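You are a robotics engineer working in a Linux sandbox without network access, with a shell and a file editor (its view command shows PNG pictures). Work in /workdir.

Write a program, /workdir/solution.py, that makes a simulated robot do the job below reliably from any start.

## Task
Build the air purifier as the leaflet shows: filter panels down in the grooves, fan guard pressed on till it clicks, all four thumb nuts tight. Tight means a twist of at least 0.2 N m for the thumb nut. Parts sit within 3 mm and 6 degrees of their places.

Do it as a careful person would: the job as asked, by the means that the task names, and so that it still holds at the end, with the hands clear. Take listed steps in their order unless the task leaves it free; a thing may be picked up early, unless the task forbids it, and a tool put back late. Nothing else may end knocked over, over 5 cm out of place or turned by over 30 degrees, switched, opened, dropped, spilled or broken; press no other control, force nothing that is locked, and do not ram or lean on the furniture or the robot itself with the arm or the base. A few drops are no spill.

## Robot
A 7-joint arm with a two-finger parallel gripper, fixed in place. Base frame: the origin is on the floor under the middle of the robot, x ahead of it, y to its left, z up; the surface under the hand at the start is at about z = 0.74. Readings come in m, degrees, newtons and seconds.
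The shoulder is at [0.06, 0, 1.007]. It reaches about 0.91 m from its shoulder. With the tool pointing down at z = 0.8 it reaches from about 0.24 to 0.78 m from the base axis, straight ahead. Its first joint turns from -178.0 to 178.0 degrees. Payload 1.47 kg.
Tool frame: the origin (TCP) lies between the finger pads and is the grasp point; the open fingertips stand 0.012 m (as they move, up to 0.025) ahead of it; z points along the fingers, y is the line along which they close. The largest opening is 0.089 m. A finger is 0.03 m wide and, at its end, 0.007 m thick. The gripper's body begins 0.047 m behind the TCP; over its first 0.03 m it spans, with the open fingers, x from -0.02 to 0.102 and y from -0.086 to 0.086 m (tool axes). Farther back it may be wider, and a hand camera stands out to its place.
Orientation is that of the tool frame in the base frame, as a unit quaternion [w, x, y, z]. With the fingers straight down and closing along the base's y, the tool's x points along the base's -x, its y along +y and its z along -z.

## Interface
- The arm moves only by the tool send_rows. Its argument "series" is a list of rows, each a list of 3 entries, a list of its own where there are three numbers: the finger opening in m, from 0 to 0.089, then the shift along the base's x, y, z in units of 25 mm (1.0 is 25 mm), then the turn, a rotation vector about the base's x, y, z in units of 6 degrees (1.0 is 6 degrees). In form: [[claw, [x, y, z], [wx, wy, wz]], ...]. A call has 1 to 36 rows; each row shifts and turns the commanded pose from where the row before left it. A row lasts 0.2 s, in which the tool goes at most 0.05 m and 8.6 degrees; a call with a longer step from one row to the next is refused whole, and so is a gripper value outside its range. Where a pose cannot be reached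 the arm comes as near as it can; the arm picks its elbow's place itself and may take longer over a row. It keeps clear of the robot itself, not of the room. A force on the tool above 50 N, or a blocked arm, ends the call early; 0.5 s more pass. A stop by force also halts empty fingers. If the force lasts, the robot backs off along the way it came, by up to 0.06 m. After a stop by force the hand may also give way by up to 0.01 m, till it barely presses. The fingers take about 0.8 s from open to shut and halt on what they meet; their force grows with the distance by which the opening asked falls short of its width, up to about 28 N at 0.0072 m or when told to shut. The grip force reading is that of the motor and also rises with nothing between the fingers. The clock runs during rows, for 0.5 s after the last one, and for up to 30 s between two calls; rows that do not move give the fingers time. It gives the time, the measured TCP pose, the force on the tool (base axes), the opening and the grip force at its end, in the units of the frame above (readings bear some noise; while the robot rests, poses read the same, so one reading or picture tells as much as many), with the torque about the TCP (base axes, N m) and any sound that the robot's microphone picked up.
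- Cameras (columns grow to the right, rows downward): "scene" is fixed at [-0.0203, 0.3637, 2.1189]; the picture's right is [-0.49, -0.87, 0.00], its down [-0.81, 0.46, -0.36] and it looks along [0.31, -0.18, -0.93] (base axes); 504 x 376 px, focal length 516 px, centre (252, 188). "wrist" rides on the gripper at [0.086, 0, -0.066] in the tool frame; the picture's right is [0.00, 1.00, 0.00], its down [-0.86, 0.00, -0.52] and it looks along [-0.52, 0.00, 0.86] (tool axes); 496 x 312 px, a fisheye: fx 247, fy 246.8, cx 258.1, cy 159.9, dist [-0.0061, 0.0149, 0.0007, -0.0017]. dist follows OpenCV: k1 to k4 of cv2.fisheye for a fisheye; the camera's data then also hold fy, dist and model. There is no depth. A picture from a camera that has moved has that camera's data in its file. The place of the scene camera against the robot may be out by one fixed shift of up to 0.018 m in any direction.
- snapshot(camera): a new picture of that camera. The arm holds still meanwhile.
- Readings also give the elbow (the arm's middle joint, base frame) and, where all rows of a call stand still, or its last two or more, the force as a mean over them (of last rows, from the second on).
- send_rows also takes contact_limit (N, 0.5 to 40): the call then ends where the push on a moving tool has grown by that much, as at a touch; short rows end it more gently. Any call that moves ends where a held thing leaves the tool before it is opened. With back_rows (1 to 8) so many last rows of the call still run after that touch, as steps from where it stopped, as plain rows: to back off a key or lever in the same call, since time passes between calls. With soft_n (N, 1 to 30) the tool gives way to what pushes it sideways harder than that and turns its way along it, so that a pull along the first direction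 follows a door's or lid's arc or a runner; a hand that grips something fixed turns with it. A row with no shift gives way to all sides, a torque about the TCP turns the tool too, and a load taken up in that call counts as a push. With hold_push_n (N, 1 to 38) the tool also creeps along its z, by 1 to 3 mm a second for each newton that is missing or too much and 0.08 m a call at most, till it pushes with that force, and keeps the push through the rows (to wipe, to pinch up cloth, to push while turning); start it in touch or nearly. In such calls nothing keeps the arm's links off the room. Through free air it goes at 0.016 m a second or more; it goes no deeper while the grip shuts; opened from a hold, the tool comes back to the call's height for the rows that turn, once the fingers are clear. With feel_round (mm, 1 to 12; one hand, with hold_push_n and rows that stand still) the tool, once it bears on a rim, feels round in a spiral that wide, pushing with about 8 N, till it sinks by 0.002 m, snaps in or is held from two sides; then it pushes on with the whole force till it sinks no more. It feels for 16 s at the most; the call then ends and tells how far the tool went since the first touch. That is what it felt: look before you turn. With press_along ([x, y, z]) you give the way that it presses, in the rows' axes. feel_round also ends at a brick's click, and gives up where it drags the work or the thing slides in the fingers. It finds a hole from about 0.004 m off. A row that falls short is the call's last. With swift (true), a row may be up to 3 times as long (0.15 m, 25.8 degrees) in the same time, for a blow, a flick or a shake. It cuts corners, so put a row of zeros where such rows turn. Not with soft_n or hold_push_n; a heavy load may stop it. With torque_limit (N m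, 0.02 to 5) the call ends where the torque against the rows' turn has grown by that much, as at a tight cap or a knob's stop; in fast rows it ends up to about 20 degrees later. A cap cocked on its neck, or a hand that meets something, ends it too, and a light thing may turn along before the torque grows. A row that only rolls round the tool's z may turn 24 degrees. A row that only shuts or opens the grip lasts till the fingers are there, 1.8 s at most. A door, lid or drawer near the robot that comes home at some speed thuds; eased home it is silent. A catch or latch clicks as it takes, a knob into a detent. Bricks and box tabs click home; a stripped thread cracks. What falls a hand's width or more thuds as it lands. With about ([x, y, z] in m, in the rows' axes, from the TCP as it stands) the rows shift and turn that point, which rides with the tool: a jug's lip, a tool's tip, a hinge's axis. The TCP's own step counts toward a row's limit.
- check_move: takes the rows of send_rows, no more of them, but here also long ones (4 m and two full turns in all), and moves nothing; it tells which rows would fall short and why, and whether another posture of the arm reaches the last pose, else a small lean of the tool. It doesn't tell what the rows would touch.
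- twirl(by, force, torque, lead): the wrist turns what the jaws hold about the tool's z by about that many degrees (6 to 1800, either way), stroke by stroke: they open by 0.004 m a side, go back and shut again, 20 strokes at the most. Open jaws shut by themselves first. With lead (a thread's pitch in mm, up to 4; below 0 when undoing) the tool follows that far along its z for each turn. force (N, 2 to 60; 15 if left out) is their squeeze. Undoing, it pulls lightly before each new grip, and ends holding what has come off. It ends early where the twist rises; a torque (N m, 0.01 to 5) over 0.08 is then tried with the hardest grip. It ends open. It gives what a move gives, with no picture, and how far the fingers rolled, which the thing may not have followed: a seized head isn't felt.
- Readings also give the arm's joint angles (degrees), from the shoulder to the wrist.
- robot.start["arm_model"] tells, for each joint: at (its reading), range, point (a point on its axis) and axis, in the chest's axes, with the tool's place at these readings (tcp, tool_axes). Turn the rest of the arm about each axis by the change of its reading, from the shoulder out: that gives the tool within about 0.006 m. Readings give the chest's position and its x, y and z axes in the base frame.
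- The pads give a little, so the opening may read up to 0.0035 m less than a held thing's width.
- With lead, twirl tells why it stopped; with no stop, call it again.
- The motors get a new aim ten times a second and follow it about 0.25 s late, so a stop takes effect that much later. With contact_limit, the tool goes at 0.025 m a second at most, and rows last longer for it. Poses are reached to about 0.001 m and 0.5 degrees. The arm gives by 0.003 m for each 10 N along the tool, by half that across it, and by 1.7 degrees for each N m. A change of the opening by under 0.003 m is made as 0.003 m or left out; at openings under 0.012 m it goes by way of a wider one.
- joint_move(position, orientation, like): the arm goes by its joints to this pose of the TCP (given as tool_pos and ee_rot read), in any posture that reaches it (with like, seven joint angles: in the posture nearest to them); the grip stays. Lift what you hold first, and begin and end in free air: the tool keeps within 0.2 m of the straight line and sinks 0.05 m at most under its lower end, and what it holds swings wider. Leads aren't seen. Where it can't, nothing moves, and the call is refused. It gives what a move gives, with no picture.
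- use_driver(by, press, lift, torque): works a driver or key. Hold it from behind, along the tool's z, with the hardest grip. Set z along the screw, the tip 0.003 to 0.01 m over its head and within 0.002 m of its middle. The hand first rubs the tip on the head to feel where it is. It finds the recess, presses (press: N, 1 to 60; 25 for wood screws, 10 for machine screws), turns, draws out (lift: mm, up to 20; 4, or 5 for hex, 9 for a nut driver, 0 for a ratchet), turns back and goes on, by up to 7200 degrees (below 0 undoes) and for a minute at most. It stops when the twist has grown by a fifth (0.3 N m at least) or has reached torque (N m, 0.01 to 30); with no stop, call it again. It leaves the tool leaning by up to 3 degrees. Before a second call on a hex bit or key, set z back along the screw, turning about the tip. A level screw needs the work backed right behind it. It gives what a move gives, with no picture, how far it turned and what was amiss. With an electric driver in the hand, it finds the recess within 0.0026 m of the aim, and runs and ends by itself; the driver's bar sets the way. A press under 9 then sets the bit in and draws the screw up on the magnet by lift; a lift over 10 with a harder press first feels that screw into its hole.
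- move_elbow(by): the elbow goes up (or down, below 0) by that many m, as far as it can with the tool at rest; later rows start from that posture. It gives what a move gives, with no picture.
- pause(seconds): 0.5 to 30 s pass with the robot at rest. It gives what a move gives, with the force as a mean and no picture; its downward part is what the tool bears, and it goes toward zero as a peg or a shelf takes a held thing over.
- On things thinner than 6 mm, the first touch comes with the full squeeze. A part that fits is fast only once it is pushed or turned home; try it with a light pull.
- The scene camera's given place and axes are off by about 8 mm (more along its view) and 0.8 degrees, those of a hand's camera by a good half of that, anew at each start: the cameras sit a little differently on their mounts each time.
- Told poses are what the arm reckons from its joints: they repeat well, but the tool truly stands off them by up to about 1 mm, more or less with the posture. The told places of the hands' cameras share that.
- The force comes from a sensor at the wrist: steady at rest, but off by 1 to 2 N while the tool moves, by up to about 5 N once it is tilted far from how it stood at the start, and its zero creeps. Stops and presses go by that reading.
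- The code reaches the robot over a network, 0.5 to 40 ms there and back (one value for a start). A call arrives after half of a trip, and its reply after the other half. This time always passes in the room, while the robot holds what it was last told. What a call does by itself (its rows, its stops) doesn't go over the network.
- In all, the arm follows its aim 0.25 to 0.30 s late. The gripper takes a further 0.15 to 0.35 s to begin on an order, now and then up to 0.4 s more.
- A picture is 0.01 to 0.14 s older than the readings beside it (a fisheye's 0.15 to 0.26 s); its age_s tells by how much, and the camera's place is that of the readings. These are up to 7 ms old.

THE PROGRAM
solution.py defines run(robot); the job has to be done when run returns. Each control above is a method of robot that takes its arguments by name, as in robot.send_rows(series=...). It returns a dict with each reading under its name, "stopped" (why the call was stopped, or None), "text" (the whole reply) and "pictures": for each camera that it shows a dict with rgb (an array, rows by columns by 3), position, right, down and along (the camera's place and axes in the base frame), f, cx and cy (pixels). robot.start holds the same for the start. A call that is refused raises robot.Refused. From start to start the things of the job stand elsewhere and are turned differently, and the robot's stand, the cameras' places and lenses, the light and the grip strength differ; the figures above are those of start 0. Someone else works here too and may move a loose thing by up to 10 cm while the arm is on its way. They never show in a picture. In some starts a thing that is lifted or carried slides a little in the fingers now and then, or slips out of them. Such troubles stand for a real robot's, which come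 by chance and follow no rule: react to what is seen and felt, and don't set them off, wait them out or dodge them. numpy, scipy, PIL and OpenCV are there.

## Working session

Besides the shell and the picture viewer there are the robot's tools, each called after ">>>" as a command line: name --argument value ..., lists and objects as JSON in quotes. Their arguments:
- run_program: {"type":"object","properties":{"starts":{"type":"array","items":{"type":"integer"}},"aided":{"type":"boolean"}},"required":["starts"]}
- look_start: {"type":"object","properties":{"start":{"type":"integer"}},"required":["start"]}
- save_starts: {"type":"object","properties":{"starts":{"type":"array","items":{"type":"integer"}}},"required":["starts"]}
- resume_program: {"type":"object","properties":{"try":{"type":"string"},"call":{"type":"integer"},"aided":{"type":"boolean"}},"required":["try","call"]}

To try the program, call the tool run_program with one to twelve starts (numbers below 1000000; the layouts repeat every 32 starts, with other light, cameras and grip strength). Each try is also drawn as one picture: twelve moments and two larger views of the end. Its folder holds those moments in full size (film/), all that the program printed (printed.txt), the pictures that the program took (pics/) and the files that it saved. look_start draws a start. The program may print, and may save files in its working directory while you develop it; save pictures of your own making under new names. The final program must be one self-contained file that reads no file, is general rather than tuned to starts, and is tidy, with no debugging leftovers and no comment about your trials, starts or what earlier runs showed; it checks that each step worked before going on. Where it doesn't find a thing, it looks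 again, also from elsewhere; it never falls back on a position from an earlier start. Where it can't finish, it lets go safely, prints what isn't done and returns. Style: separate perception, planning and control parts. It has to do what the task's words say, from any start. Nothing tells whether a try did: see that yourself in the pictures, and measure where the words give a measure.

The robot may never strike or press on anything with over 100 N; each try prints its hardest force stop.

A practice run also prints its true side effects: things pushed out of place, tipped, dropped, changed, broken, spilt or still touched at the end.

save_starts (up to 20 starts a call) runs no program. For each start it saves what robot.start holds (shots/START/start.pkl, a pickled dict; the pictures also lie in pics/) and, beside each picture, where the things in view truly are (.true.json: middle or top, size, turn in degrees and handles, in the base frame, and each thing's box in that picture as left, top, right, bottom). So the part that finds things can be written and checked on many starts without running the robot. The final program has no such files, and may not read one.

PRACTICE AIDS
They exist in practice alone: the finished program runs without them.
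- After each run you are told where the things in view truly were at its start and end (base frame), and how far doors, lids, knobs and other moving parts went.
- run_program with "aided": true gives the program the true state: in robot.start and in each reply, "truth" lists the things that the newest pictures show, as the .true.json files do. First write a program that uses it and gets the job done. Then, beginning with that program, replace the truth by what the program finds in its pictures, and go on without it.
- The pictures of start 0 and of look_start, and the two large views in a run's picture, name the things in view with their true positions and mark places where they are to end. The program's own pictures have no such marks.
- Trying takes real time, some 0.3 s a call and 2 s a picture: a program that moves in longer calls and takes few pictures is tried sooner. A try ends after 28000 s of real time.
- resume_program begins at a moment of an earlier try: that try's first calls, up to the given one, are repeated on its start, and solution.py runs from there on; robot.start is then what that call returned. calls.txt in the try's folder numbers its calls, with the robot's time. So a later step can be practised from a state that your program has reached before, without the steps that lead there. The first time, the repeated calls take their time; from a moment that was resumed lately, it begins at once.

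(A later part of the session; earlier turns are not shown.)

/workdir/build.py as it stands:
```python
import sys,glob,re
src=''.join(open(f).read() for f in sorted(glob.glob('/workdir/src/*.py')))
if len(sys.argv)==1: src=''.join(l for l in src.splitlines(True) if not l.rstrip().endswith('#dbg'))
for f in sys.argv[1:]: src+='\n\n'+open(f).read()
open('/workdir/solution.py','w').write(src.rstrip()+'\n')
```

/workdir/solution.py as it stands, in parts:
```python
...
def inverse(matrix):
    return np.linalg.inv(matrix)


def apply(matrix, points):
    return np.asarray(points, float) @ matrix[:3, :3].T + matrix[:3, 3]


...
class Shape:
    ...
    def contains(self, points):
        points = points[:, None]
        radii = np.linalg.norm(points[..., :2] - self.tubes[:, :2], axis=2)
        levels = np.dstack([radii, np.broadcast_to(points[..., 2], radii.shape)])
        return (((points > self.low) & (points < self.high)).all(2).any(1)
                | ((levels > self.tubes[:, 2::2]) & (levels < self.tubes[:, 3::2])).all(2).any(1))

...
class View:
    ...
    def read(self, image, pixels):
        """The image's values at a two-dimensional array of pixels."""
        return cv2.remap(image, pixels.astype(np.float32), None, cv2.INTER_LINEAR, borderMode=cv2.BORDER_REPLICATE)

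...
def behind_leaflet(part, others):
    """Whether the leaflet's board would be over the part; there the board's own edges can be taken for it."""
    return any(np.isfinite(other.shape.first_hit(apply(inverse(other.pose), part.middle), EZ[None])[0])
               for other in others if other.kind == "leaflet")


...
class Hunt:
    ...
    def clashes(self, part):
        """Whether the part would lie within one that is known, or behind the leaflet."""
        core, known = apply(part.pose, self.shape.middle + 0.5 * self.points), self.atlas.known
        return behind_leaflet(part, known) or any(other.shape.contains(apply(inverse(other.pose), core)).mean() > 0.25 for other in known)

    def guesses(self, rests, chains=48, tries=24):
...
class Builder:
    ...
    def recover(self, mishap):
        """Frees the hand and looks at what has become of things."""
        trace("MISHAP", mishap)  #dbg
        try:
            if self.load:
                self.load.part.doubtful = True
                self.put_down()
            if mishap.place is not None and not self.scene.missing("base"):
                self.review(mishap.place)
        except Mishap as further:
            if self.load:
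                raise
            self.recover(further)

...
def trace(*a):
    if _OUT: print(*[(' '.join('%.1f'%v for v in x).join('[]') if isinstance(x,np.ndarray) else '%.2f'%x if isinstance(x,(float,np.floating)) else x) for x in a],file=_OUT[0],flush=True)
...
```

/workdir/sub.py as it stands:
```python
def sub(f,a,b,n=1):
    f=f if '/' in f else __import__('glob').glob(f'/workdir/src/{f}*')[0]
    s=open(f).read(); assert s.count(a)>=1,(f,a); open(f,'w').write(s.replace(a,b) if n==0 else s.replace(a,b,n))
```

```bash
cd /workdir && grep -n "STEP\|MISHAP\|found\|calibration\|leaflet\|base " runs/025_start101/out.txt | head -30 | cut -c1-260; grep -v "^ go\|anyhow\|assembly\|confirm" runs/029_start128/out.txt | head -40 | cut -c1-170
```

```text
1:STEP post 0
16:    base 0.28 0.13 [510.9 -7.3 740.0]
17:    base 0.27 0.19 [473.2 -73.3 740.0]
18:    base 0.26 0.14 [421.0 -21.3 740.0]
19:    base 0.22 0.15 [458.9 46.9 740.0]
20:    base 0.21 0.31 [712.7 8.6 740.0]
21:    base 0.20 0.21 [713.8 -37.5 740.0]
22:    base 0.16 0.12 [965.3 -156.4 740.0]
35:calibration 0.20 [-3.4 42.8 -62.5 0.9 1.0 0.1] vs truth 249.7 -205.1 -0.2 yaw -23.9 tilt 0.0/0
42:calibration 0.22 [-8.3 33.9 -2.8 5.2 1.1 3.2] vs truth 10.1 -298.6 -0.3 yaw -18.6 tilt 0.0/0
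43:MISHAP the base was not found
45:STEP post 43
67:    base 0.79 0.41 [463.3 214.6 740.0]
68:    base 0.28 0.16 [525.8 -8.6 740.0]
69:    base 0.25 0.13 [477.8 -68.9 740.0]
70:    base 0.23 0.13 [415.4 -22.3 740.0]
71:    base 0.21 0.18 [466.3 24.9 740.0]
72:    base 0.19 0.06 [489.2 -505.0 740.0]
73:    base 0.19 0.12 [713.2 -34.8 740.0]
78:calibration 0.93 [5.1 -3.4 5.0 0.2 -0.4 0.3] vs truth -0.7 -1.2 -0.3 yaw -0.1 tilt 0.0/0
79:    leaflet 0.90 0.89 [636.4 146.4 740.0]
96:found [('base', '-0.7 -1.2 -0.3 '), ('leaflet', ''), ('deck', '-1.0 -0.8 -0.4 '), ('guard', '0.6 -1.1 -0.7 y'), ('panel', '-0.4 -1.0 0.4 y'), ('panel', '-0.5 -1.1 0.4 y'), ('panel', '0.0 -1.4 0.4 ya'), ('panel', '-0.0 -1.5 0.4 y'), ('fan', '-1.5 -0.8 0.7 y'
97:STEP post 85
116:STEP post 105
117:STEP post 105
134:STEP post 122
135:STEP post 122
152:STEP post 139
153:STEP post 139
170:STEP post 156
STEP deck 261
 elbow #268 t575 z304.0 off[-0.2 -0.1 0.2] F[-0.2 0.2 -0.2] w88.8 j[-5 40 29 -122]  
   now #269 t576 z303.8 off[-0.1 -0.1 0.0] F[-0.1 0.2 0.2] w88.8 j[-4 39 28 -122]  
 examined deck 0 [742.4 115.7 754.6] vs truth 260.4 -39.3 -134.4 yaw 38.3 tilt 0.0/0
MISHAP there is no deck where there seemed to be one
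    deck 0.34 0.08 [773.6 20.3 740.0]
    deck 0.24 0.09 [863.4 61.8 740.0]
  sits deck 0.32 645 [1.6 2.1 3.4 0.0 -0.0 -1.4] vs truth 6.9 0.7 -16.4 yaw 0.1 tilt 0.0/0
STEP deck 278
    deck 0.34 0.05 [773.5 7.0 740.0]
    deck 0.26 0.23 [-199.5 145.4 740.0]
    deck 0.26 0.00 [163.0 950.0 740.0]
    deck 0.25 0.28 [-300.7 139.7 740.0]
  sits deck 0.34 846 [0.5 0.1 5.6 0.0 0.0 -1.2] vs truth 5.7 -1.2 -14.2 yaw 0.4 tilt 0.0/0
found [('base', '0.2 -0.3 -0.6 y'), ('leaflet', ''), ('guard', '1.1 -0.0 -0.7 y'), ('fan', '-0.1 -0.5 0.6 y'), ('nut', '-0.3 0.2 -0.0 y'), ('nut', '-0.1 0.2 -0.0 y'), ('n
STEP deck 300
 examined deck 1 [482.2 155.3 888.7] vs truth 0.2 0.3 -0.3 yaw 0.1 tilt 0.2/0
deck [482.3 155.3 874.1] tilt 0.25 lean [0.2 -0.2 0.0]
 down #314 t688 z170.5 off[0.4 -0.1 -0.3] F[0.4 -0.3 -0.3] w19.7 j[-5 -4 30 -28]  
 shut #316 t689 z170.6 off[0.3 -0.1 -0.2] F[0.2 -0.1 -0.1] w7.3 j[-5 -4 30 -28]  
  hold [-0.1 0.0 -0.1 0.0 -0.0 -0.0] vs truth 1.0 0.1 -0.2 yaw 0.4 tilt 0.3/0
  held 1 0.96 190 [-0.8 0.4 0.1 0.1 0.3 -0.5] vs truth -0.4 0.4 0.4 yaw -0.2 tilt 0.4/0
  held 1 0.95 192 [0.0 0.0 -0.0 0.1 0.0 0.0] vs truth 0.6 0.5 0.5 yaw -0.4 tilt 0.1/0
 lowered #325 t702 z151.6 off[0.4 0.7 0.0] F[0.1 -0.1 -0.6] w7.3 j[-4 -2 29 -28] stopped in row 14: touch 
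  held 1 0.93 174 [0.0 0.1 -0.2 0.1 0.2 -0.0] vs truth 0.5 0.1 0.1 yaw -0.4 tilt 0.1/0
 height 1.34
  sits deck 0.94 195 [0.0 0.0 0.0 0.0 -0.0 -0.0] vs truth -0.3 0.5 -0.3 yaw -0.4 tilt 0.0/0
STEP deck 329
STEP fan 329
fan [333.9 -64.5 740.0] tilt 0.00 lean [0.0 -0.0 0.0]
 down #334 t715 z45.3 off[0.0 0.1 -0.3] F[-0.2 -0.1 0.1] w47.5 j[-25 -13 13 -3]  
 shut #336 t717 z45.3 off[-0.1 0.0 -0.3] F[0.1 -0.4 0.0] w32.1 j[-25 -13 14 -3]  
  hold [0.2 -0.0 -0.3 0.0 0.1 -0.0] vs truth -0.4 0.7 -0.3 yaw 0.0 tilt 0.1/0
  held 5 0.77 89 [0.1 0.1 -0.3 -0.0 0.0 -0.0] vs truth -0.8 -0.0 0.1 yaw 0.0 tilt 0.3/0
  held 5 0.79 89 [0.0 0.1 0.1 0.0 0.0 -0.0] vs truth -0.5 0.3 0.1 yaw 0.0 tilt 0.3/0
 lowered #342 t729 z170.3 off[0.7 0.3 0.0] F[-0.5 -0.2 0.1] w32.1 j[-8 1 27 -17] stopped in row 14: touch 
  held 5 0.73 65 [0.0 -0.0 -0.0 -0.0 0.0 -0.0] vs truth -1.0 0.3 -0.5 yaw 0.0 tilt 0.2/0
 height -0.16
  sits fan 0.72 67 [0.6 -0.1 -0.4 0.0 0.0 0.0] vs truth -0.5 0.5 0.8 yaw 0.0 tilt 0.0/0
STEP fan 346
```

```bash
cd /workdir && python build.py && python lint.py && rm -rf /tmp/src_v6 && cp -r src /tmp/src_v6 && grep -n -i "trace\|checkpoint\|versus\|truth\|dbg\|open(\|pickle\|start [0-9]\|trial run\|earlier run" solution.py; cat src/30_vision.py src/35_fit.py src/50_reach.py
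```

```text
unused local None withdraw
lines 2204 longest 138

# ======================================================================================
# Perception: pictures, and fitting the models' edges to them
# ======================================================================================

# What tells each look from its surroundings: one or two sets of weights on log red, green and blue,
# scaled so that a step of 1 counts as an edge. Against its own shadow a dark part shows by its cooler colour.
LOOK_WEIGHTS = np.array([[[-2.0, -1.75, -1.25], [-6.0, -2.0, 7.0]],
                         [[-6.2, 3.1, 3.1]] * 2,
                         [[-11.0, 0.0, 20.0]] * 2,
                         [[6.7, 1.3, -4.7]] * 2,
                         [[0, 0, 0]] * 2, [[0, 0, 0]] * 2])
ANY_STEP = np.array([0, 0, 0, 0, 8.4, 6.5])      # the same for looks that show by a step of any colour
GAMMA = 2.2                                      # blur is even on both sides of an edge only in linear light


class Mount:
    """Where the wrist camera is said to sit on the tool, and how it truly sits off that."""

    def __init__(self, told):
        self.told = told
        self.error = np.eye(4)


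class View:
    """A picture from the wrist camera, with the hand and what it held at that time."""

    def __init__(self, picture, mount, opening):
        self.rgb = np.asarray(picture["rgb"], np.float32)
        self.size = np.array(self.rgb.shape[1::-1])
        self.focal = np.array([picture["f"], picture["fy"]])
        self.centre, self.bend = np.array([picture["cx"], picture["cy"]]), picture["dist"]
        self.told, self.mount = camera_pose(picture), mount
        self.tool = self.told @ inverse(mount.told)
        self.carried = [Part("hand", self.tool, hand_shape(opening))]

    @property
    def camera(self):
        return self.told @ self.mount.error

    def pixels(self, local):
        """The pixels of points given in the camera's frame."""
        x, z = local[..., :2], local[..., 2:]
        radius = np.maximum(np.linalg.norm(x, axis=-1, keepdims=True), 1e-12)
        angle = np.minimum(np.arctan2(radius, z), 1.4)
        square, (k1, k2, k3, k4) = angle ** 2, self.bend
        angle = angle * (1 + square * (k1 + square * (k2 + square * (k3 + square * k4))))
        return self.centre + self.focal * x / radius * angle

    def project(self, points):
        return self.pixels(apply(inverse(self.camera), points))

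    def rays(self, pixels):
        """Unit lines of sight through the pixels, in the base frame."""
        flat = (pixels - self.centre) / self.focal
        bent = np.linalg.norm(flat, axis=-1, keepdims=True)
        angles = np.linspace(0, 1.35, 200)
        radii = (self.pixels(np.column_stack([np.sin(angles), 0 * angles, np.cos(angles)])) - self.centre)[:, 0]
        angle = np.interp(bent, radii / self.focal[0], angles)
        return np.concatenate([unit(flat) * np.sin(angle), np.cos(angle)], -1) @ self.camera[:3, :3].T

    def shows(self, pixels, margin=0.0):
        inside = ((pixels >= margin) & (pixels <= self.size - 1 - margin)).all(-1)
        return inside & (np.linalg.norm((pixels - self.centre) / self.focal, axis=-1) < 1.02 - margin / self.focal[0])

    def sees(self, point):
        """Whether the point is in the picture and not behind the hand."""
        return bool(self.shows(self.project(point), 8)) and all(self.first_hit(part, point[None]) > 1 for part in self.carried)

    def read(self, image, pixels):
        """The image's values at a two-dimensional array of pixels."""
        return cv2.remap(image, pixels.astype(np.float32), None, cv2.INTER_LINEAR, borderMode=cv2.BORDER_REPLICATE)

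    def first_hit(self, part, points):
        """Where the part lies on the lines of sight through the points; 1 is at the point."""
        into = inverse(part.pose)
        eye = apply(into, self.camera[:3, 3])
        rays = apply(into, points) - eye
        hits = np.full(len(points), np.inf)
        near = np.linalg.norm(np.cross(unit(rays), part.shape.middle - eye), axis=1) < part.shape.radius
        if near.any():
            hits[near] = part.shape.first_hit(eye, rays[near])
        return hits


def camera_pose(picture):
    axes = np.column_stack([picture["right"], picture["down"], picture["along"]])
    return pose(picture["position"], Rotation.from_matrix(axes).as_matrix())


def visible_edges(view, part, others, margin=4.0):
    """The part's edge samples that the view should show: points, pixels, outward normals, looks."""
    place, eye = part.pose, view.camera[:3, 3]
    rows = part.shape.edges_from(apply(inverse(place), eye))
    points = apply(place, rows[:, :3])
    tangent, face, out = (rows[:, k:k + 3] @ place[:3, :3].T for k in (3, 6, 9))
    look, side = rows[:, 12].astype(int), rows[:, 13]
    sight, distance = unit(eye - points), np.linalg.norm(eye - points, axis=1)
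    pixel_size = distance / view.focal[0]
    crease = (side >= 0) & ((out * sight).sum(1) > 0)
    across = unit(np.cross(tangent, sight))
    across *= np.sign((across * out).sum(1) + 1e-12)[:, None]
    side_width = np.minimum(side, 1.0) * np.abs((across * face).sum(1)) / pixel_size
    pixels = view.project(points)
    keep = ((face * sight).sum(1) > 0) & (~crease | (side_width > 2.5)) & view.shows(pixels, margin)
    keep &= np.linalg.norm(np.cross(tangent, sight), axis=1) > 0.25
    points, tangent, face, across, look, side, pixels, pixel_size = (
        a[keep] for a in (points, tangent, face, across, look, side, pixels, pixel_size))
    beyond, inside = (points + across * pixel_size[:, None] * k for k in (2.5, -2.0))
    keep = view.first_hit(part, points + face * 0.2 * MM) > 0.999
    keep &= (side > 0) | np.isinf(view.first_hit(part, beyond)) | (look >= STEEL)
    for other in [*others, *view.carried]:
        if other is not part:
            hit = view.first_hit(other, beyond)
            keep &= (view.first_hit(other, inside) > 0.99) & (hit > 0.99)
            if other.shape.look != WHITE:
                keep &= np.isinf(hit) | (look != other.shape.look)
    points, tangent, across, look, pixels = (a[keep] for a in (points, tangent, across, look, pixels))
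    along = unit(view.project(points + 0.1 * MM * tangent) - pixels)
    normals = np.column_stack([along[:, 1], -along[:, 0]])
    normals *= np.sign((normals * (view.project(points + 0.1 * MM * across) - pixels)).sum(1))[:, None]
    return points, pixels, normals, look


def find_edges(view, pixels, normals, look, reach):
    """Searches across each sample for an edge of its look: the offsets in pixels, and which were found."""
    if not len(pixels):
        return np.zeros(0), np.zeros(0, bool)
    offsets = np.arange(-2 * (reach + 4), 2 * (reach + 4) + 1) * 0.5
    along = np.column_stack([-normals[:, 1], normals[:, 0]])
    across = pixels[:, None] + offsets[None, :, None] * normals[:, None]
    colour = sum(view.read(view.rgb, across + k * along[:, None]) for k in (-1.0, 0.0, 1.0)) / 3
    step = -ndimage.gaussian_filter1d(np.log(colour + 12.0), 2.0, axis=1, order=1) * 6.0
    strength = np.einsum("nsc,nkc->nsk", step, LOOK_WEIGHTS[look]).max(2) + ANY_STEP[look, None] * np.linalg.norm(step, axis=2)
    peak = (strength >= np.roll(strength, 1, 1)) & (strength >= np.roll(strength, -1, 1))
    peak &= (np.abs(offsets) <= reach + 0.5) & (strength > 1)
    merit = np.where(peak, np.sqrt(np.abs(strength)) * np.exp(-0.5 * (offsets / reach) ** 2), 0)
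    best, rows = np.clip(merit.argmax(1), 6, len(offsets) - 7), np.arange(len(pixels))
    colour = colour ** GAMMA
    contrast = unit(colour[rows, best - 4] - colour[rows, best + 4])
    slope = -ndimage.gaussian_filter1d(np.einsum("nsc,nc->ns", colour, contrast), 1.6, axis=1, order=1)
    window = best[:, None] + np.arange(-3, 4)
    best = window[rows, slope[rows[:, None], window].argmax(1)]
    before, top, after = (slope[rows, best + k] for k in (-1, 0, 1))
    fraction = np.clip(0.5 * (before - after) / np.minimum(before - 2 * top + after, -1e-6), -1, 1)
    return offsets[best] + 0.5 * fraction, merit.max(1) > 0



# How far a pose may be from its guess, along and about two level axes and the upright one (m, radians).
ON_TABLE = np.array([0.05, 0.05, 1e-5, 1e-5, 1e-5, 0.5])
NEAR_BY = np.array([0.004, 0.004, 0.0003, 1e-5, 1e-5, 0.05])
UP_OR_DOWN = np.array([0.0001, 0.0001, 0.005, 1e-5, 1e-5, 1e-5])
AT_REST = np.array([0.02, 0.02, 0.0003, 1e-5, 1e-5, 0.5])
ANYHOW = np.array([0.01, 0.01, 0.01, 0.3, 0.3, 0.3])
MOUNT_SPREAD = np.array([0.005, 0.005, 0.008, 0.01, 0.01, 0.01])
PIXEL_NOISE = 0.6


class Sighting:
    """The edges found for one part in one view, each a line on which a model point should lie."""

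    def __init__(self, view, part, others, reach):
        self.view, self.part = view, part
        points, pixels, normals, look = visible_edges(view, part, others)
        offsets, found = find_edges(view, pixels, normals, look, reach)
        self.expected = int((found | (look != CREASE)).sum())
        self.points = apply(inverse(part.pose), points[found])
        self.normals = normals[found]
        self.targets = pixels[found] + offsets[found, None] * self.normals

    def errors(self):
        return ((self.view.project(apply(self.part.pose, self.points)) - self.targets) * self.normals).sum(1)

    def linearised(self, pivot):
        """The errors in pixels, and their slopes by a motion about the pivot and by the camera's mount."""
        into, points = inverse(self.view.camera), apply(self.part.pose, self.points)
        local = apply(into, points)
        pixels = self.view.pixels(local)
        slope = np.column_stack([((self.view.pixels(local + 1e-6 * axis) - pixels) * self.normals).sum(1) * 1e6
                                 for axis in np.eye(3)])
        outer = slope @ into[:3, :3]
        outer = outer * (self.part.kind != "hand")
        slopes = np.hstack([outer, np.cross(points - pivot, outer), -slope, -np.cross(local, slope)])
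        return ((pixels - self.targets) * self.normals).sum(1), slopes


def robust_weights(errors, scale):
    return np.maximum(1 - (errors / scale) ** 2, 0) ** 2 / PIXEL_NOISE ** 2


class Fit:
    """Moves some parts as one body, and the camera's mount if given, till the models lie on the pictures' edges.

    The fingers, which ride with the camera, fix the mount at the distance of a held part.
    agreement is the share of the expected edges that then lie where the models have them;
    doubt is how loosely those edges fix the body's place on the table (m).
    """

    def __init__(self, body, views, others=(), reaches=(6, 4, 2, 2), spread=ON_TABLE, about=None, mount=None):
        scene = [*body, *(other for other in others if other not in body)]
        about = pose(body[0].position) if about is None else about
        axes = block_diag(about[:3, :3], about[:3, :3], np.eye(6))
        stiffness = axes @ np.diag(np.r_[spread, MOUNT_SPREAD if mount else np.full(6, 1e-7)] ** -2.0) @ axes.T
        axis = body[0].pose[:3, 2]
        if body[0].kind in ROUND and (abs(axis[2]) > 0.99 or spread[3] > 0.01):
            stiffness[3:6, 3:6] += 1e10 * np.outer(axis, axis)
        pivot, moved = about[:3, 3], np.zeros(12)
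        for reach in reaches:
            sightings = [Sighting(view, part, scene, reach) for part in body for view in views]
            fingers = [Sighting(view, view.carried[0], (), reach) for view in views if mount and reach <= 8]
            for scale in (1.5 * reach, reach, max(0.7 * reach, 1.2)):
                normal, gradient = stiffness.copy(), stiffness @ moved
                for errors, slopes in (sighting.linearised(pivot) for sighting in sightings + fingers if len(sighting.points)):
                    weighted = slopes * robust_weights(errors, scale)[:, None]
                    normal += weighted.T @ slopes
                    gradient += weighted.T @ errors
                change = -np.linalg.solve(normal, gradient)
                motion = pose(pivot + change[:3], turn(change[3:6])) @ pose(-pivot)
                pivot, moved = pivot + change[:3], moved + change
                for part in body:
                    part.pose = motion @ part.pose
                if mount:
                    mount.error = mount.error @ pose(change[6:9], turn(change[9:]))
        self.agreeing = sum(int((np.abs(sighting.errors()) < 1.2).sum()) for sighting in sightings)
        self.expected = sum(sighting.expected for sighting in sightings)
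        self.agreement = self.agreeing / max(self.expected, 12)
        variances = np.diag(np.linalg.inv(normal[np.ix_([0, 1, 5], [0, 1, 5])]))
        self.doubt = float(np.sqrt(variances @ (1, 1, body[0].shape.radius ** 2)))

# ======================================================================================
# Planning: reach and paths
# ======================================================================================

SHOULDER = np.array([0.06, 0.0, 1.007])
WRIST_BACK, WRIST_SIDE = 0.247, 0.076      # the wrist's centre lies behind the TCP and off its axis
LONGEST, SHORTEST = 0.632, 0.125           # the span from shoulder to wrist that is used
WRIST_RANGE, LEAN_RANGE = 140.0, 72.0
DOWN = np.diag([-1.0, 1.0, -1.0])


def tool_down(position, yaw, lean=(0, 0, 0)):
    """The tool pointing down, turned by yaw and then leant by a rotation vector (radians)."""
    return pose(position, turn(lean) @ turn(EZ * np.radians(yaw)) @ DOWN)


def lean_of(tool):
    axis = np.cross(-EZ, tool[:3, 2])
    return unit(axis) * np.arctan2(np.linalg.norm(axis), -tool[2, 2])


def tool_yaw(tool):
    return yaw_of(turn(-lean_of(tool)) @ tool[:3, :3] @ DOWN)


def bearing(point):
    return azimuth(point[:2] - SHOULDER[:2])


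def radius_of(point):
    return gap(point, SHOULDER)


def at_bearing(angle, radius, z):
    return np.array([*SHOULDER[:2], z]) + radius * heading(angle)


def wrist_angle(tool):
    """How far the hand is turned from the middle of its range, where the camera is outermost."""
    return wrap(tool_yaw(tool) - bearing(tool[:3, 3]) - 180)


def wrist_centre(tool):
    axis = tool[:3, 2]
    flange = tool[:3, 3] - WRIST_BACK * axis
    return flange - WRIST_SIDE * unit(flange - SHOULDER - ((flange - SHOULDER) @ axis) * axis)


def span(tool):
    """The distance from the shoulder to the wrist's centre that the pose needs."""
    return float(np.linalg.norm(wrist_centre(tool) - SHOULDER))


def reachable(tool):
    return (-tool[2, 2] > np.cos(np.radians(LEAN_RANGE)) and SHORTEST < span(tool) < LONGEST
            and abs(wrist_angle(tool)) < WRIST_RANGE)


def drawn_in(tool):
    """The pose, moved toward the robot as far as the arm needs."""
    while span(tool) > LONGEST and radius_of(tool[:3, 3]) > 0.2:
        tool = shifted(tool, -0.003 * heading(bearing(tool[:3, 3])))
    return tool


def line(start, end, step=0.04, step_turn=8.0):
    """Poses on the straight way from start to end, without the start."""
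    shift, rotation = end[:3, 3] - start[:3, 3], rotvec(end @ inverse(start))
    count = int(max(1, np.ceil(np.linalg.norm(shift) / step), np.ceil(np.degrees(np.linalg.norm(rotation)) / step_turn)))
    return [pose(start[:3, 3] + share * shift, turn(share * rotation) @ start[:3, :3])
            for share in np.arange(1, count + 1) / count]


def nearest_between(start, end, tool):
    """The start pose, moved along the line toward the end as far as the tool has got."""
    way = unit(end[:3, 3] - start[:3, 3])
    return shifted(start, way * ((tool[:3, 3] - start[:3, 3]) @ way))


def arc(start, end, start_wrist):
    """Poses round the robot from start to end, the hand turning the way that its range allows."""
    a, b = (np.array([bearing(t[:3, 3]), radius_of(t[:3, 3]), t[2, 3], wrist, *lean_of(t)])
            for t, wrist in ((start, start_wrist), (end, wrist_angle(end))))
    change = b - a
    way = np.linalg.norm([np.radians(change[0]) * max(a[1], b[1]), change[1]])
    swing = np.hypot(change[0] + change[3], np.degrees(np.linalg.norm(change[4:])))
    count = int(max(1, np.ceil(way / 0.02), np.ceil(swing / 7.5)))
    states = [a + change * share for share in np.arange(1, count) / count]
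    return [start, *(tool_down(at_bearing(*s[:3]), s[0] + s[3] + 180, s[4:]) for s in states), end]


def at_height(tool, height):
    return drawn_in(shifted(tool, (height - tool[2, 3]) * EZ))


def lift(tool, start, end):
    """Poses over or under the tool's, from one height to another, without the first."""
    count = int(np.ceil(abs(end - start) / 0.02 - 1e-6))
    return [at_height(tool, height) for height in np.linspace(start, end, count + 1)[1:]]
```

```bash
cd /workdir && python - <<'EOF'
from sub import sub
sub('80','''        trace("MISHAP", mishap)  #dbg
''','''        print("Trouble:", mishap)
        trace("MISHAP", mishap)  #dbg
''')
sub('42','''        return behind_leaflet(part, known) or any(other.shape.contains(apply(inverse(other.pose), core)).mean() > 0.25 for other in known)
''','''        inside = any(other.shape.contains(apply(inverse(other.pose), core)).mean() > 0.25 for other in known)
        return inside or behind_leaflet(part, known)
''')
import re
s=open('build.py').read()
s=s.replace("for f in sys.argv[1:]","src=re.sub(r'\\n{4,}','\\n\\n\\n',src); src=re.sub(r'(?<=[^\\n])\\n\\n(?=# =====.*\\n# \\w)','\\n\\n\\n',src)\nfor f in sys.argv[1:]",1)
open('build.py','w').write(s)
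EOF
python build.py && python lint.py && python -c "import ast;ast.parse(open('solution.py').read())" && grep -n -B3 "^# Perception\|^# Planning\|^# Control\|^# Models\|^# Geometry" solution.py | cut -c1-70 | head -60; rm -rf /tmp/src_v6 && cp -r src /tmp/src_v6 && cp solution.py /tmp/solution_v6.py && md5sum solution.py
```

```text
unused local None withdraw
lines 2209 longest 134
14-
15-
16-# =================================================================
17:# Geometry
--
92-
93-
94-# =================================================================
95:# Models of the parts (mm; the origin is the middle of a part's foo
--
407-
408-
409-# ================================================================
410:# Perception: pictures, and fitting the models' edges to them
--
636-
637-
638-# ================================================================
639:# Perception: finding the parts on the table
--
843-
844-
845-# ================================================================
846:# Perception: finding a part that has fallen, however it lies
--
995-
996-
997-# ================================================================
998:# Perception: keeping track of the parts
--
1183-
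1184-
1185-# ===============================================================
1186:# Planning: reach and paths
--
1284-
1285-
1286-# ===============================================================
1287:# Planning: room for the hand, grasps and places
--
1595-
1596-
1597-# ===============================================================
1598:# Control: the arm, the gripper and the wrist camera
--
1720-
1721-
1722-# ===============================================================
1723:# Control: looking round, picking, carrying and building in
642b7e0f5c8020d9c9bac34a0ecea22c  solution.py
```

>>> run_program --starts '[20,21,22,23,24,25]'

```text
start 20: the program ran to its end; ended at 1388 s after 427 calls; force stops 0; side effects: none; picture: runs/030_start20/film.png
truly, at the start (base frame, m): purifier base middle [0.485, 0.138, 0.807], turned -93.0 degrees; corner post middle [0.412, 0.48, 0.785], turned 38.0 degrees; corner post middle [0.752, 0.461, 0.785], turned 46.0 degrees; corner post middle [0.333, 0.188, 0.785], turned 167.0 degrees; corner post middle [0.417, 0.559, 0.785], turned -20.0 degrees; filter panel middle [0.376, 0.367, 0.794], turned -101.0 degrees; filter panel middle [0.435, 0.356, 0.794], turned -101.0 degrees; filter panel middle [0.494, 0.344, 0.794], turned -101.0 degrees; filter panel middle [0.553, 0.333, 0.794], turned -101.0 degrees; fan deck middle [0.52, -0.132, 0.755], turned -57.0 degrees; fan unit middle [0.331, -0.113, 0.756], turned -74.0 degrees; fan guard middle [0.321, -0.241, 0.766], turned -179.0 degrees; thumb nut middle [0.506, -0.298, 0.748], turned -71.0 degrees; thumb nut middle [0.783, -0.277, 0.748], turned 12.0 degrees; thumb nut middle [0.444, -0.364, 0.748], turned 117.0 degrees; thumb nut middle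 [0.637, -0.387, 0.748], turned -69.0 degrees
truly, at the end (base frame, m): purifier base middle [0.485, 0.138, 0.807], turned -93.0 degrees; corner post middle [0.415, 0.076, 0.81], turned -5.0 degrees; corner post middle [0.423, 0.208, 0.81], turned -3.0 degrees; corner post middle [0.555, 0.2, 0.81], turned 88.0 degrees; corner post middle [0.547, 0.067, 0.81], turned -95.0 degrees; filter panel middle [0.489, 0.204, 0.809], turned 176.0 degrees; filter panel middle [0.419, 0.142, 0.809], turned -94.0 degrees; filter panel middle [0.552, 0.133, 0.809], turned -93.0 degrees; fan deck middle [0.484, 0.137, 0.87], turned -3.0 degrees; fan unit middle [0.485, 0.137, 0.881], turned -47.0 degrees; fan guard middle [0.484, 0.137, 0.891], turned -122.0 degrees; thumb nut middle [0.423, 0.208, 0.871], turned -32.0 degrees; thumb nut middle [0.547, 0.068, 0.871], turned 30.0 degrees; thumb nut middle [0.415, 0.076, 0.871], turned 160.0 degrees; thumb nut middle [0.555, 0.2, 0.871], turned -29.0 degrees; leaflet middle [0.758, 0.163, 0.873], turned -89.0 degrees
The air purifier is built.

start 21: the program ran to its end; ended at 1346 s after 397 calls; force stops 0; side effects: none; picture: runs/030_start21/film.png
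truly, at the start (base frame, m): purifier base middle [0.497, 0.14, 0.807], turned -42.0 degrees; corner post middle [0.328, 0.369, 0.785], turned 57.0 degrees; corner post middle [0.341, 0.202, 0.785], turned 27.0 degrees; corner post middle [0.655, 0.43, 0.785], turned 56.0 degrees; corner post middle [0.417, 0.528, 0.785], turned 93.0 degrees; filter panel middle [0.411, 0.394, 0.794], turned -94.0 degrees; filter panel middle [0.471, 0.389, 0.794], turned -94.0 degrees; filter panel middle [0.531, 0.385, 0.794], turned -94.0 degrees; filter panel middle [0.591, 0.381, 0.794], turned -94.0 degrees; fan deck middle [0.539, -0.111, 0.755], turned -97.0 degrees; fan unit middle [0.348, -0.069, 0.756], turned 77.0 degrees; fan guard middle [0.362, -0.294, 0.766], turned -148.0 degrees; thumb nut middle [0.682, -0.225, 0.748], turned -59.0 degrees; thumb nut middle [0.324, -0.174, 0.748], turned 83.0 degrees; thumb nut middle [0.491, -0.26, 0.748], turned -49.0 degrees; thumb nut middle [0.522, -0.371, 0.748], turned 44.0 degrees
truly, at the end (base frame, m): purifier base middle [0.497, 0.14, 0.807], turned -42.0 degrees; corner post middle [0.491, 0.232, 0.81], turned 49.0 degrees; corner post middle [0.404, 0.134, 0.81], turned 48.0 degrees; corner post middle [0.503, 0.046, 0.81], turned 48.0 degrees; corner post middle [0.591, 0.145, 0.81], turned 49.0 degrees; filter panel middle [0.546, 0.095, 0.809], turned -131.0 degrees; filter panel middle [0.454, 0.09, 0.809], turned 139.0 degrees; filter panel middle [0.541, 0.188, 0.809], turned 139.0 degrees; fan deck middle [0.496, 0.14, 0.87], turned -41.0 degrees; fan unit middle [0.497, 0.139, 0.881], turned 126.0 degrees; fan guard middle [0.496, 0.14, 0.891], turned -99.0 degrees; thumb nut middle [0.503, 0.047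, 0.871], turned -58.0 degrees; thumb nut middle [0.59, 0.145, 0.871], turned 108.0 degrees; thumb nut middle [0.404, 0.134, 0.871], turned -18.0 degrees; thumb nut middle [0.491, 0.233, 0.871], turned 104.0 degrees; filter holder middle [0.501, 0.387, 0.754], turned -94.0 degrees
The air purifier is built.

start 22: the program ran to its end; ended at 1504 s after 465 calls; force stops 0; side effects: none; picture: runs/030_start22/film.png
truly, at the start (base frame, m): purifier base middle [0.263, 0.39, 0.807], turned 136.0 degrees; corner post middle [0.012, 0.476, 0.785], turned -147.0 degrees; corner post middle [0.185, 0.792, 0.785], turned -25.0 degrees; corner post middle [0.041, 0.701, 0.785], turned -154.0 degrees; corner post middle [0.313, 0.525, 0.785], turned 75.0 degrees; filter panel middle [0.107, 0.487, 0.794], turned -45.0 degrees; filter panel middle [0.149, 0.53, 0.794], turned -45.0 degrees; filter panel middle [0.191, 0.572, 0.794], turned -45.0 degrees; filter panel middle [0.234, 0.615, 0.794], turned -45.0 degrees; fan deck middle [0.54, 0.323, 0.755], turned -41.0 degrees; fan unit middle [0.383, 0.23, 0.756], turned 140.0 degrees; fan guard middle [0.568, 0.009, 0.766], turned -3.0 degrees; thumb nut middle [0.758, 0.276, 0.748], turned -136.0 degrees; thumb nut middle [0.507, 0.156, 0.748], turned 176.0 degrees; thumb nut middle [0.723, 0.124, 0.748], turned 146.0 degrees; thumb nut middle [0.639, 0.245, 0.748], turned -160.0 degrees
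truly, at the end (base frame, m): purifier base middle [0.262, 0.389, 0.807], turned 136.0 degrees; filter panel middle [0.31, 0.342, 0.809], turned -134.0 degrees; fan deck middle [0.262, 0.388, 0.87], turned -44.0 degrees; fan unit middle [0.263, 0.387, 0.881], turned 156.0 degrees; fan guard middle [0.262, 0.388, 0.891], turned 73.0 degrees; thumb nut middle [0.169, 0.387, 0.871], turned -113.0 degrees; thumb nut middle [0.265, 0.296, 0.871], turned -146.0 degrees; thumb nut middle [0.26, 0.482, 0.871], turned 177.0 degrees; thumb nut middle [0.356, 0.391, 0.871], turned -164.0 degrees; filter holder middle [0.17, 0.551, 0.754], turned -45.0 degrees
Trouble: the post has slipped out of the fingers
The air purifier is built.

start 23: the program ran to its end; ended at 1878 s after 643 calls; force stops 0; side effects: none; picture: runs/030_start23/film.png
truly, at the start (base frame, m): purifier base middle [0.444, 0.272, 0.807], turned -80.0 degrees; corner post middle [0.313, 0.646, 0.785], turned 42.0 degrees; corner post middle [0.252, 0.485, 0.785], turned 21.0 degrees; corner post middle [0.586, 0.379, 0.785], turned -69.0 degrees; corner post middle [0.451, 0.698, 0.785], turned 165.0 degrees; filter panel middle [0.345, 0.52, 0.794], turned -90.0 degrees; filter panel middle [0.405, 0.52, 0.794], turned -90.0 degrees; filter panel middle [0.465, 0.52, 0.794], turned -90.0 degrees; filter panel middle [0.525, 0.519, 0.794], turned -90.0 degrees; fan deck middle [0.459, 0.018, 0.755], turned -94.0 degrees; fan unit middle [0.272, 0.213, 0.756], turned -110.0 degrees; fan guard middle [0.267, -0.007, 0.766], turned 88.0 degrees; thumb nut middle [0.497, -0.224, 0.748], turned 32.0 degrees; thumb nut middle [0.396, -0.114, 0.748], turned -104.0 degrees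; thumb nut middle [0.429, -0.21, 0.748], turned 12.0 degrees; thumb nut middle [0.7, -0.014, 0.748], turned -61.0 degrees
truly, at the end (base frame, m): purifier base middle [0.444, 0.272, 0.807], turned -79.0 degrees; corner post middle [0.521, 0.22, 0.81], turned 11.0 degrees; corner post middle [0.392, 0.195, 0.81], turned -79.0 degrees; corner post middle [0.497, 0.35, 0.81], turned -79.0 degrees; corner post middle [0.367, 0.325, 0.81], turned 101.0 degrees; filter panel middle [0.38, 0.26, 0.809], turned -79.0 degrees; filter panel middle [0.509, 0.285, 0.809], turned -80.0 degrees; fan deck middle [0.444, 0.271, 0.87], turned -79.0 degrees; fan unit middle [0.445, 0.271, 0.881], turned -159.0 degrees; fan guard middle [0.444, 0.271, 0.891], turned 129.0 degrees; thumb nut middle [0.391, 0.195, 0.871], turned 91.0 degrees; thumb nut middle [0.521, 0.219, 0.871], turned -24.0 degrees; thumb nut middle [0.497, 0.349, 0.871], turned 56.0 degrees; thumb nut middle [0.367, 0.325, 0.871], turned -29.0 degrees; leaflet middle [0.747, 0.331, 0.873], turned -96.0 degrees; filter holder middle [0.435, 0.52, 0.754], turned -90.0 degrees
Trouble: the nut has slipped out of the fingers
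Trouble: the fingers did not get round the nut
Trouble: the fingers did not close on the nut
The air purifier is built.

start 24: the program ran to its end; ended at 1425 s after 436 calls; force stops 0; side effects: none; picture: runs/030_start24/film.png
truly, at the start (base frame, m): purifier base middle [0.334, 0.426, 0.807], turned 41.0 degrees; corner post middle [-0.058, 0.604, 0.785], turned -152.0 degrees; corner post middle [0.311, 0.682, 0.785], turned 141.0 degrees; corner post middle [0.008, 0.612, 0.785], turned 131.0 degrees; corner post middle [0.08, 0.798, 0.785], turned -142.0 degrees; filter panel middle [0.098, 0.507, 0.794], turned -35.0 degrees; filter panel middle [0.132, 0.556, 0.794], turned -35.0 degrees; filter panel middle [0.167, 0.605, 0.794], turned -35.0 degrees; filter panel middle [0.202, 0.654, 0.794], turned -35.0 degrees; fan deck middle [0.527, 0.341, 0.755], turned 131.0 degrees; fan unit middle [0.373, 0.237, 0.756], turned -126.0 degrees; fan guard middle [0.497, 0.09, 0.766], turned 26.0 degrees; thumb nut middle [0.663, 0.004, 0.748], turned 5.0 degrees; thumb nut middle [0.734, 0.081, 0.748], turned -19.0 degrees; thumb nut middle [0.7, 0.311, 0.748], turned -51.0 degrees; thumb nut middle [0.74, 0.153, 0.748], turned 139.0 degrees
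truly, at the end (base frame, m): purifier base middle [0.333, 0.426, 0.807], turned 41.0 degrees; corner post middle [0.327, 0.334, 0.81], turned 131.0 degrees; corner post middle [0.34, 0.519, 0.81], turned 130.0 degrees; corner post middle [0.426, 0.421, 0.81], turned 132.0 degrees; corner post middle [0.24, 0.433, 0.81], turned 132.0 degrees; filter panel middle [0.284, 0.383, 0.809], turned -49.0 degrees; filter panel middle [0.383, 0.469, 0.809], turned -49.0 degrees; fan deck middle [0.334, 0.425, 0.87], turned 131.0 degrees; fan unit middle [0.334, 0.426, 0.881], turned -115.0 degrees; fan guard middle [0.334, 0.425, 0.891], turned 68.0 degrees; thumb nut middle [0.24, 0.432, 0.871], turned 62.0 degrees; thumb nut middle [0.327, 0.333, 0.871], turned 17.0 degrees; thumb nut middle [0.427, 0.42, 0.871], turned -56.0 degrees; thumb nut middle [0.34, 0.519, 0.871], turned -180.0 degrees; leaflet middle [0.544, 0.648, 0.873], turned -47.0 degrees; filter holder middle [0.15, 0.58, 0.754], turned -35.0 degrees
Trouble: the nut has slipped out of the fingers
The air purifier is built.

start 25: the program ran to its end; ended at 1355 s after 404 calls; force stops 0; side effects: none; picture: runs/030_start25/film.png
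truly, at the start (base frame, m): purifier base middle [0.456, 0.123, 0.807], turned -83.0 degrees; corner post middle [0.321, 0.327, 0.785], turned -3.0 degrees; corner post middle [0.307, 0.088, 0.785], turned 32.0 degrees; corner post middle [0.598, 0.479, 0.785], turned 22.0 degrees; corner post middle [0.313, 0.527, 0.785], turned 28.0 degrees; filter panel middle [0.4, 0.362, 0.794], turned -106.0 degrees; filter panel middle [0.457, 0.346, 0.794], turned -106.0 degrees; filter panel middle [0.515, 0.329, 0.794], turned -106.0 degrees; filter panel middle [0.573, 0.312, 0.794], turned -106.0 degrees; fan deck middle [0.562, -0.175, 0.755], turned 100.0 degrees; fan unit middle [0.362, -0.088, 0.756], turned -81.0 degrees; fan guard middle [0.381, -0.413, 0.766], turned 175.0 degrees; thumb nut middle [0.317, 0.018, 0.748], turned -63.0 degrees; thumb nut middle [0.622, -0.382, 0.748], turned -116.0 degrees; thumb nut middle [0.59, 0.082, 0.748], turned 65.0 degrees; thumb nut middle [0.326, -0.219, 0.748], turned -90.0 degrees
truly, at the end (base frame, m): purifier base middle [0.456, 0.124, 0.807], turned -82.0 degrees; corner post middle [0.4, 0.05, 0.81], turned -83.0 degrees; corner post middle [0.53, 0.068, 0.81], turned 7.0 degrees; corner post middle [0.382, 0.18, 0.81], turned 9.0 degrees; filter panel middle [0.447, 0.19, 0.809], turned -172.0 degrees; filter panel middle [0.391, 0.115, 0.809], turned -82.0 degrees; fan deck middle [0.456, 0.125, 0.87], turned 98.0 degrees; fan unit middle [0.456, 0.125, 0.881], turned -13.0 degrees; fan guard middle [0.456, 0.125, 0.891], turned -114.0 degrees; thumb nut middle [0.382, 0.181, 0.871], turned -38.0 degrees; thumb nut middle [0.53, 0.067, 0.871], turned -91.0 degrees; thumb nut middle [0.399, 0.05, 0.871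], turned 31.0 degrees; thumb nut middle [0.513, 0.198, 0.871], turned -37.0 degrees; filter holder middle [0.486, 0.337, 0.754], turned -106.0 degrees; leaflet middle [0.783, 0.065, 0.873], turned -93.0 degrees
The air purifier is built.
```

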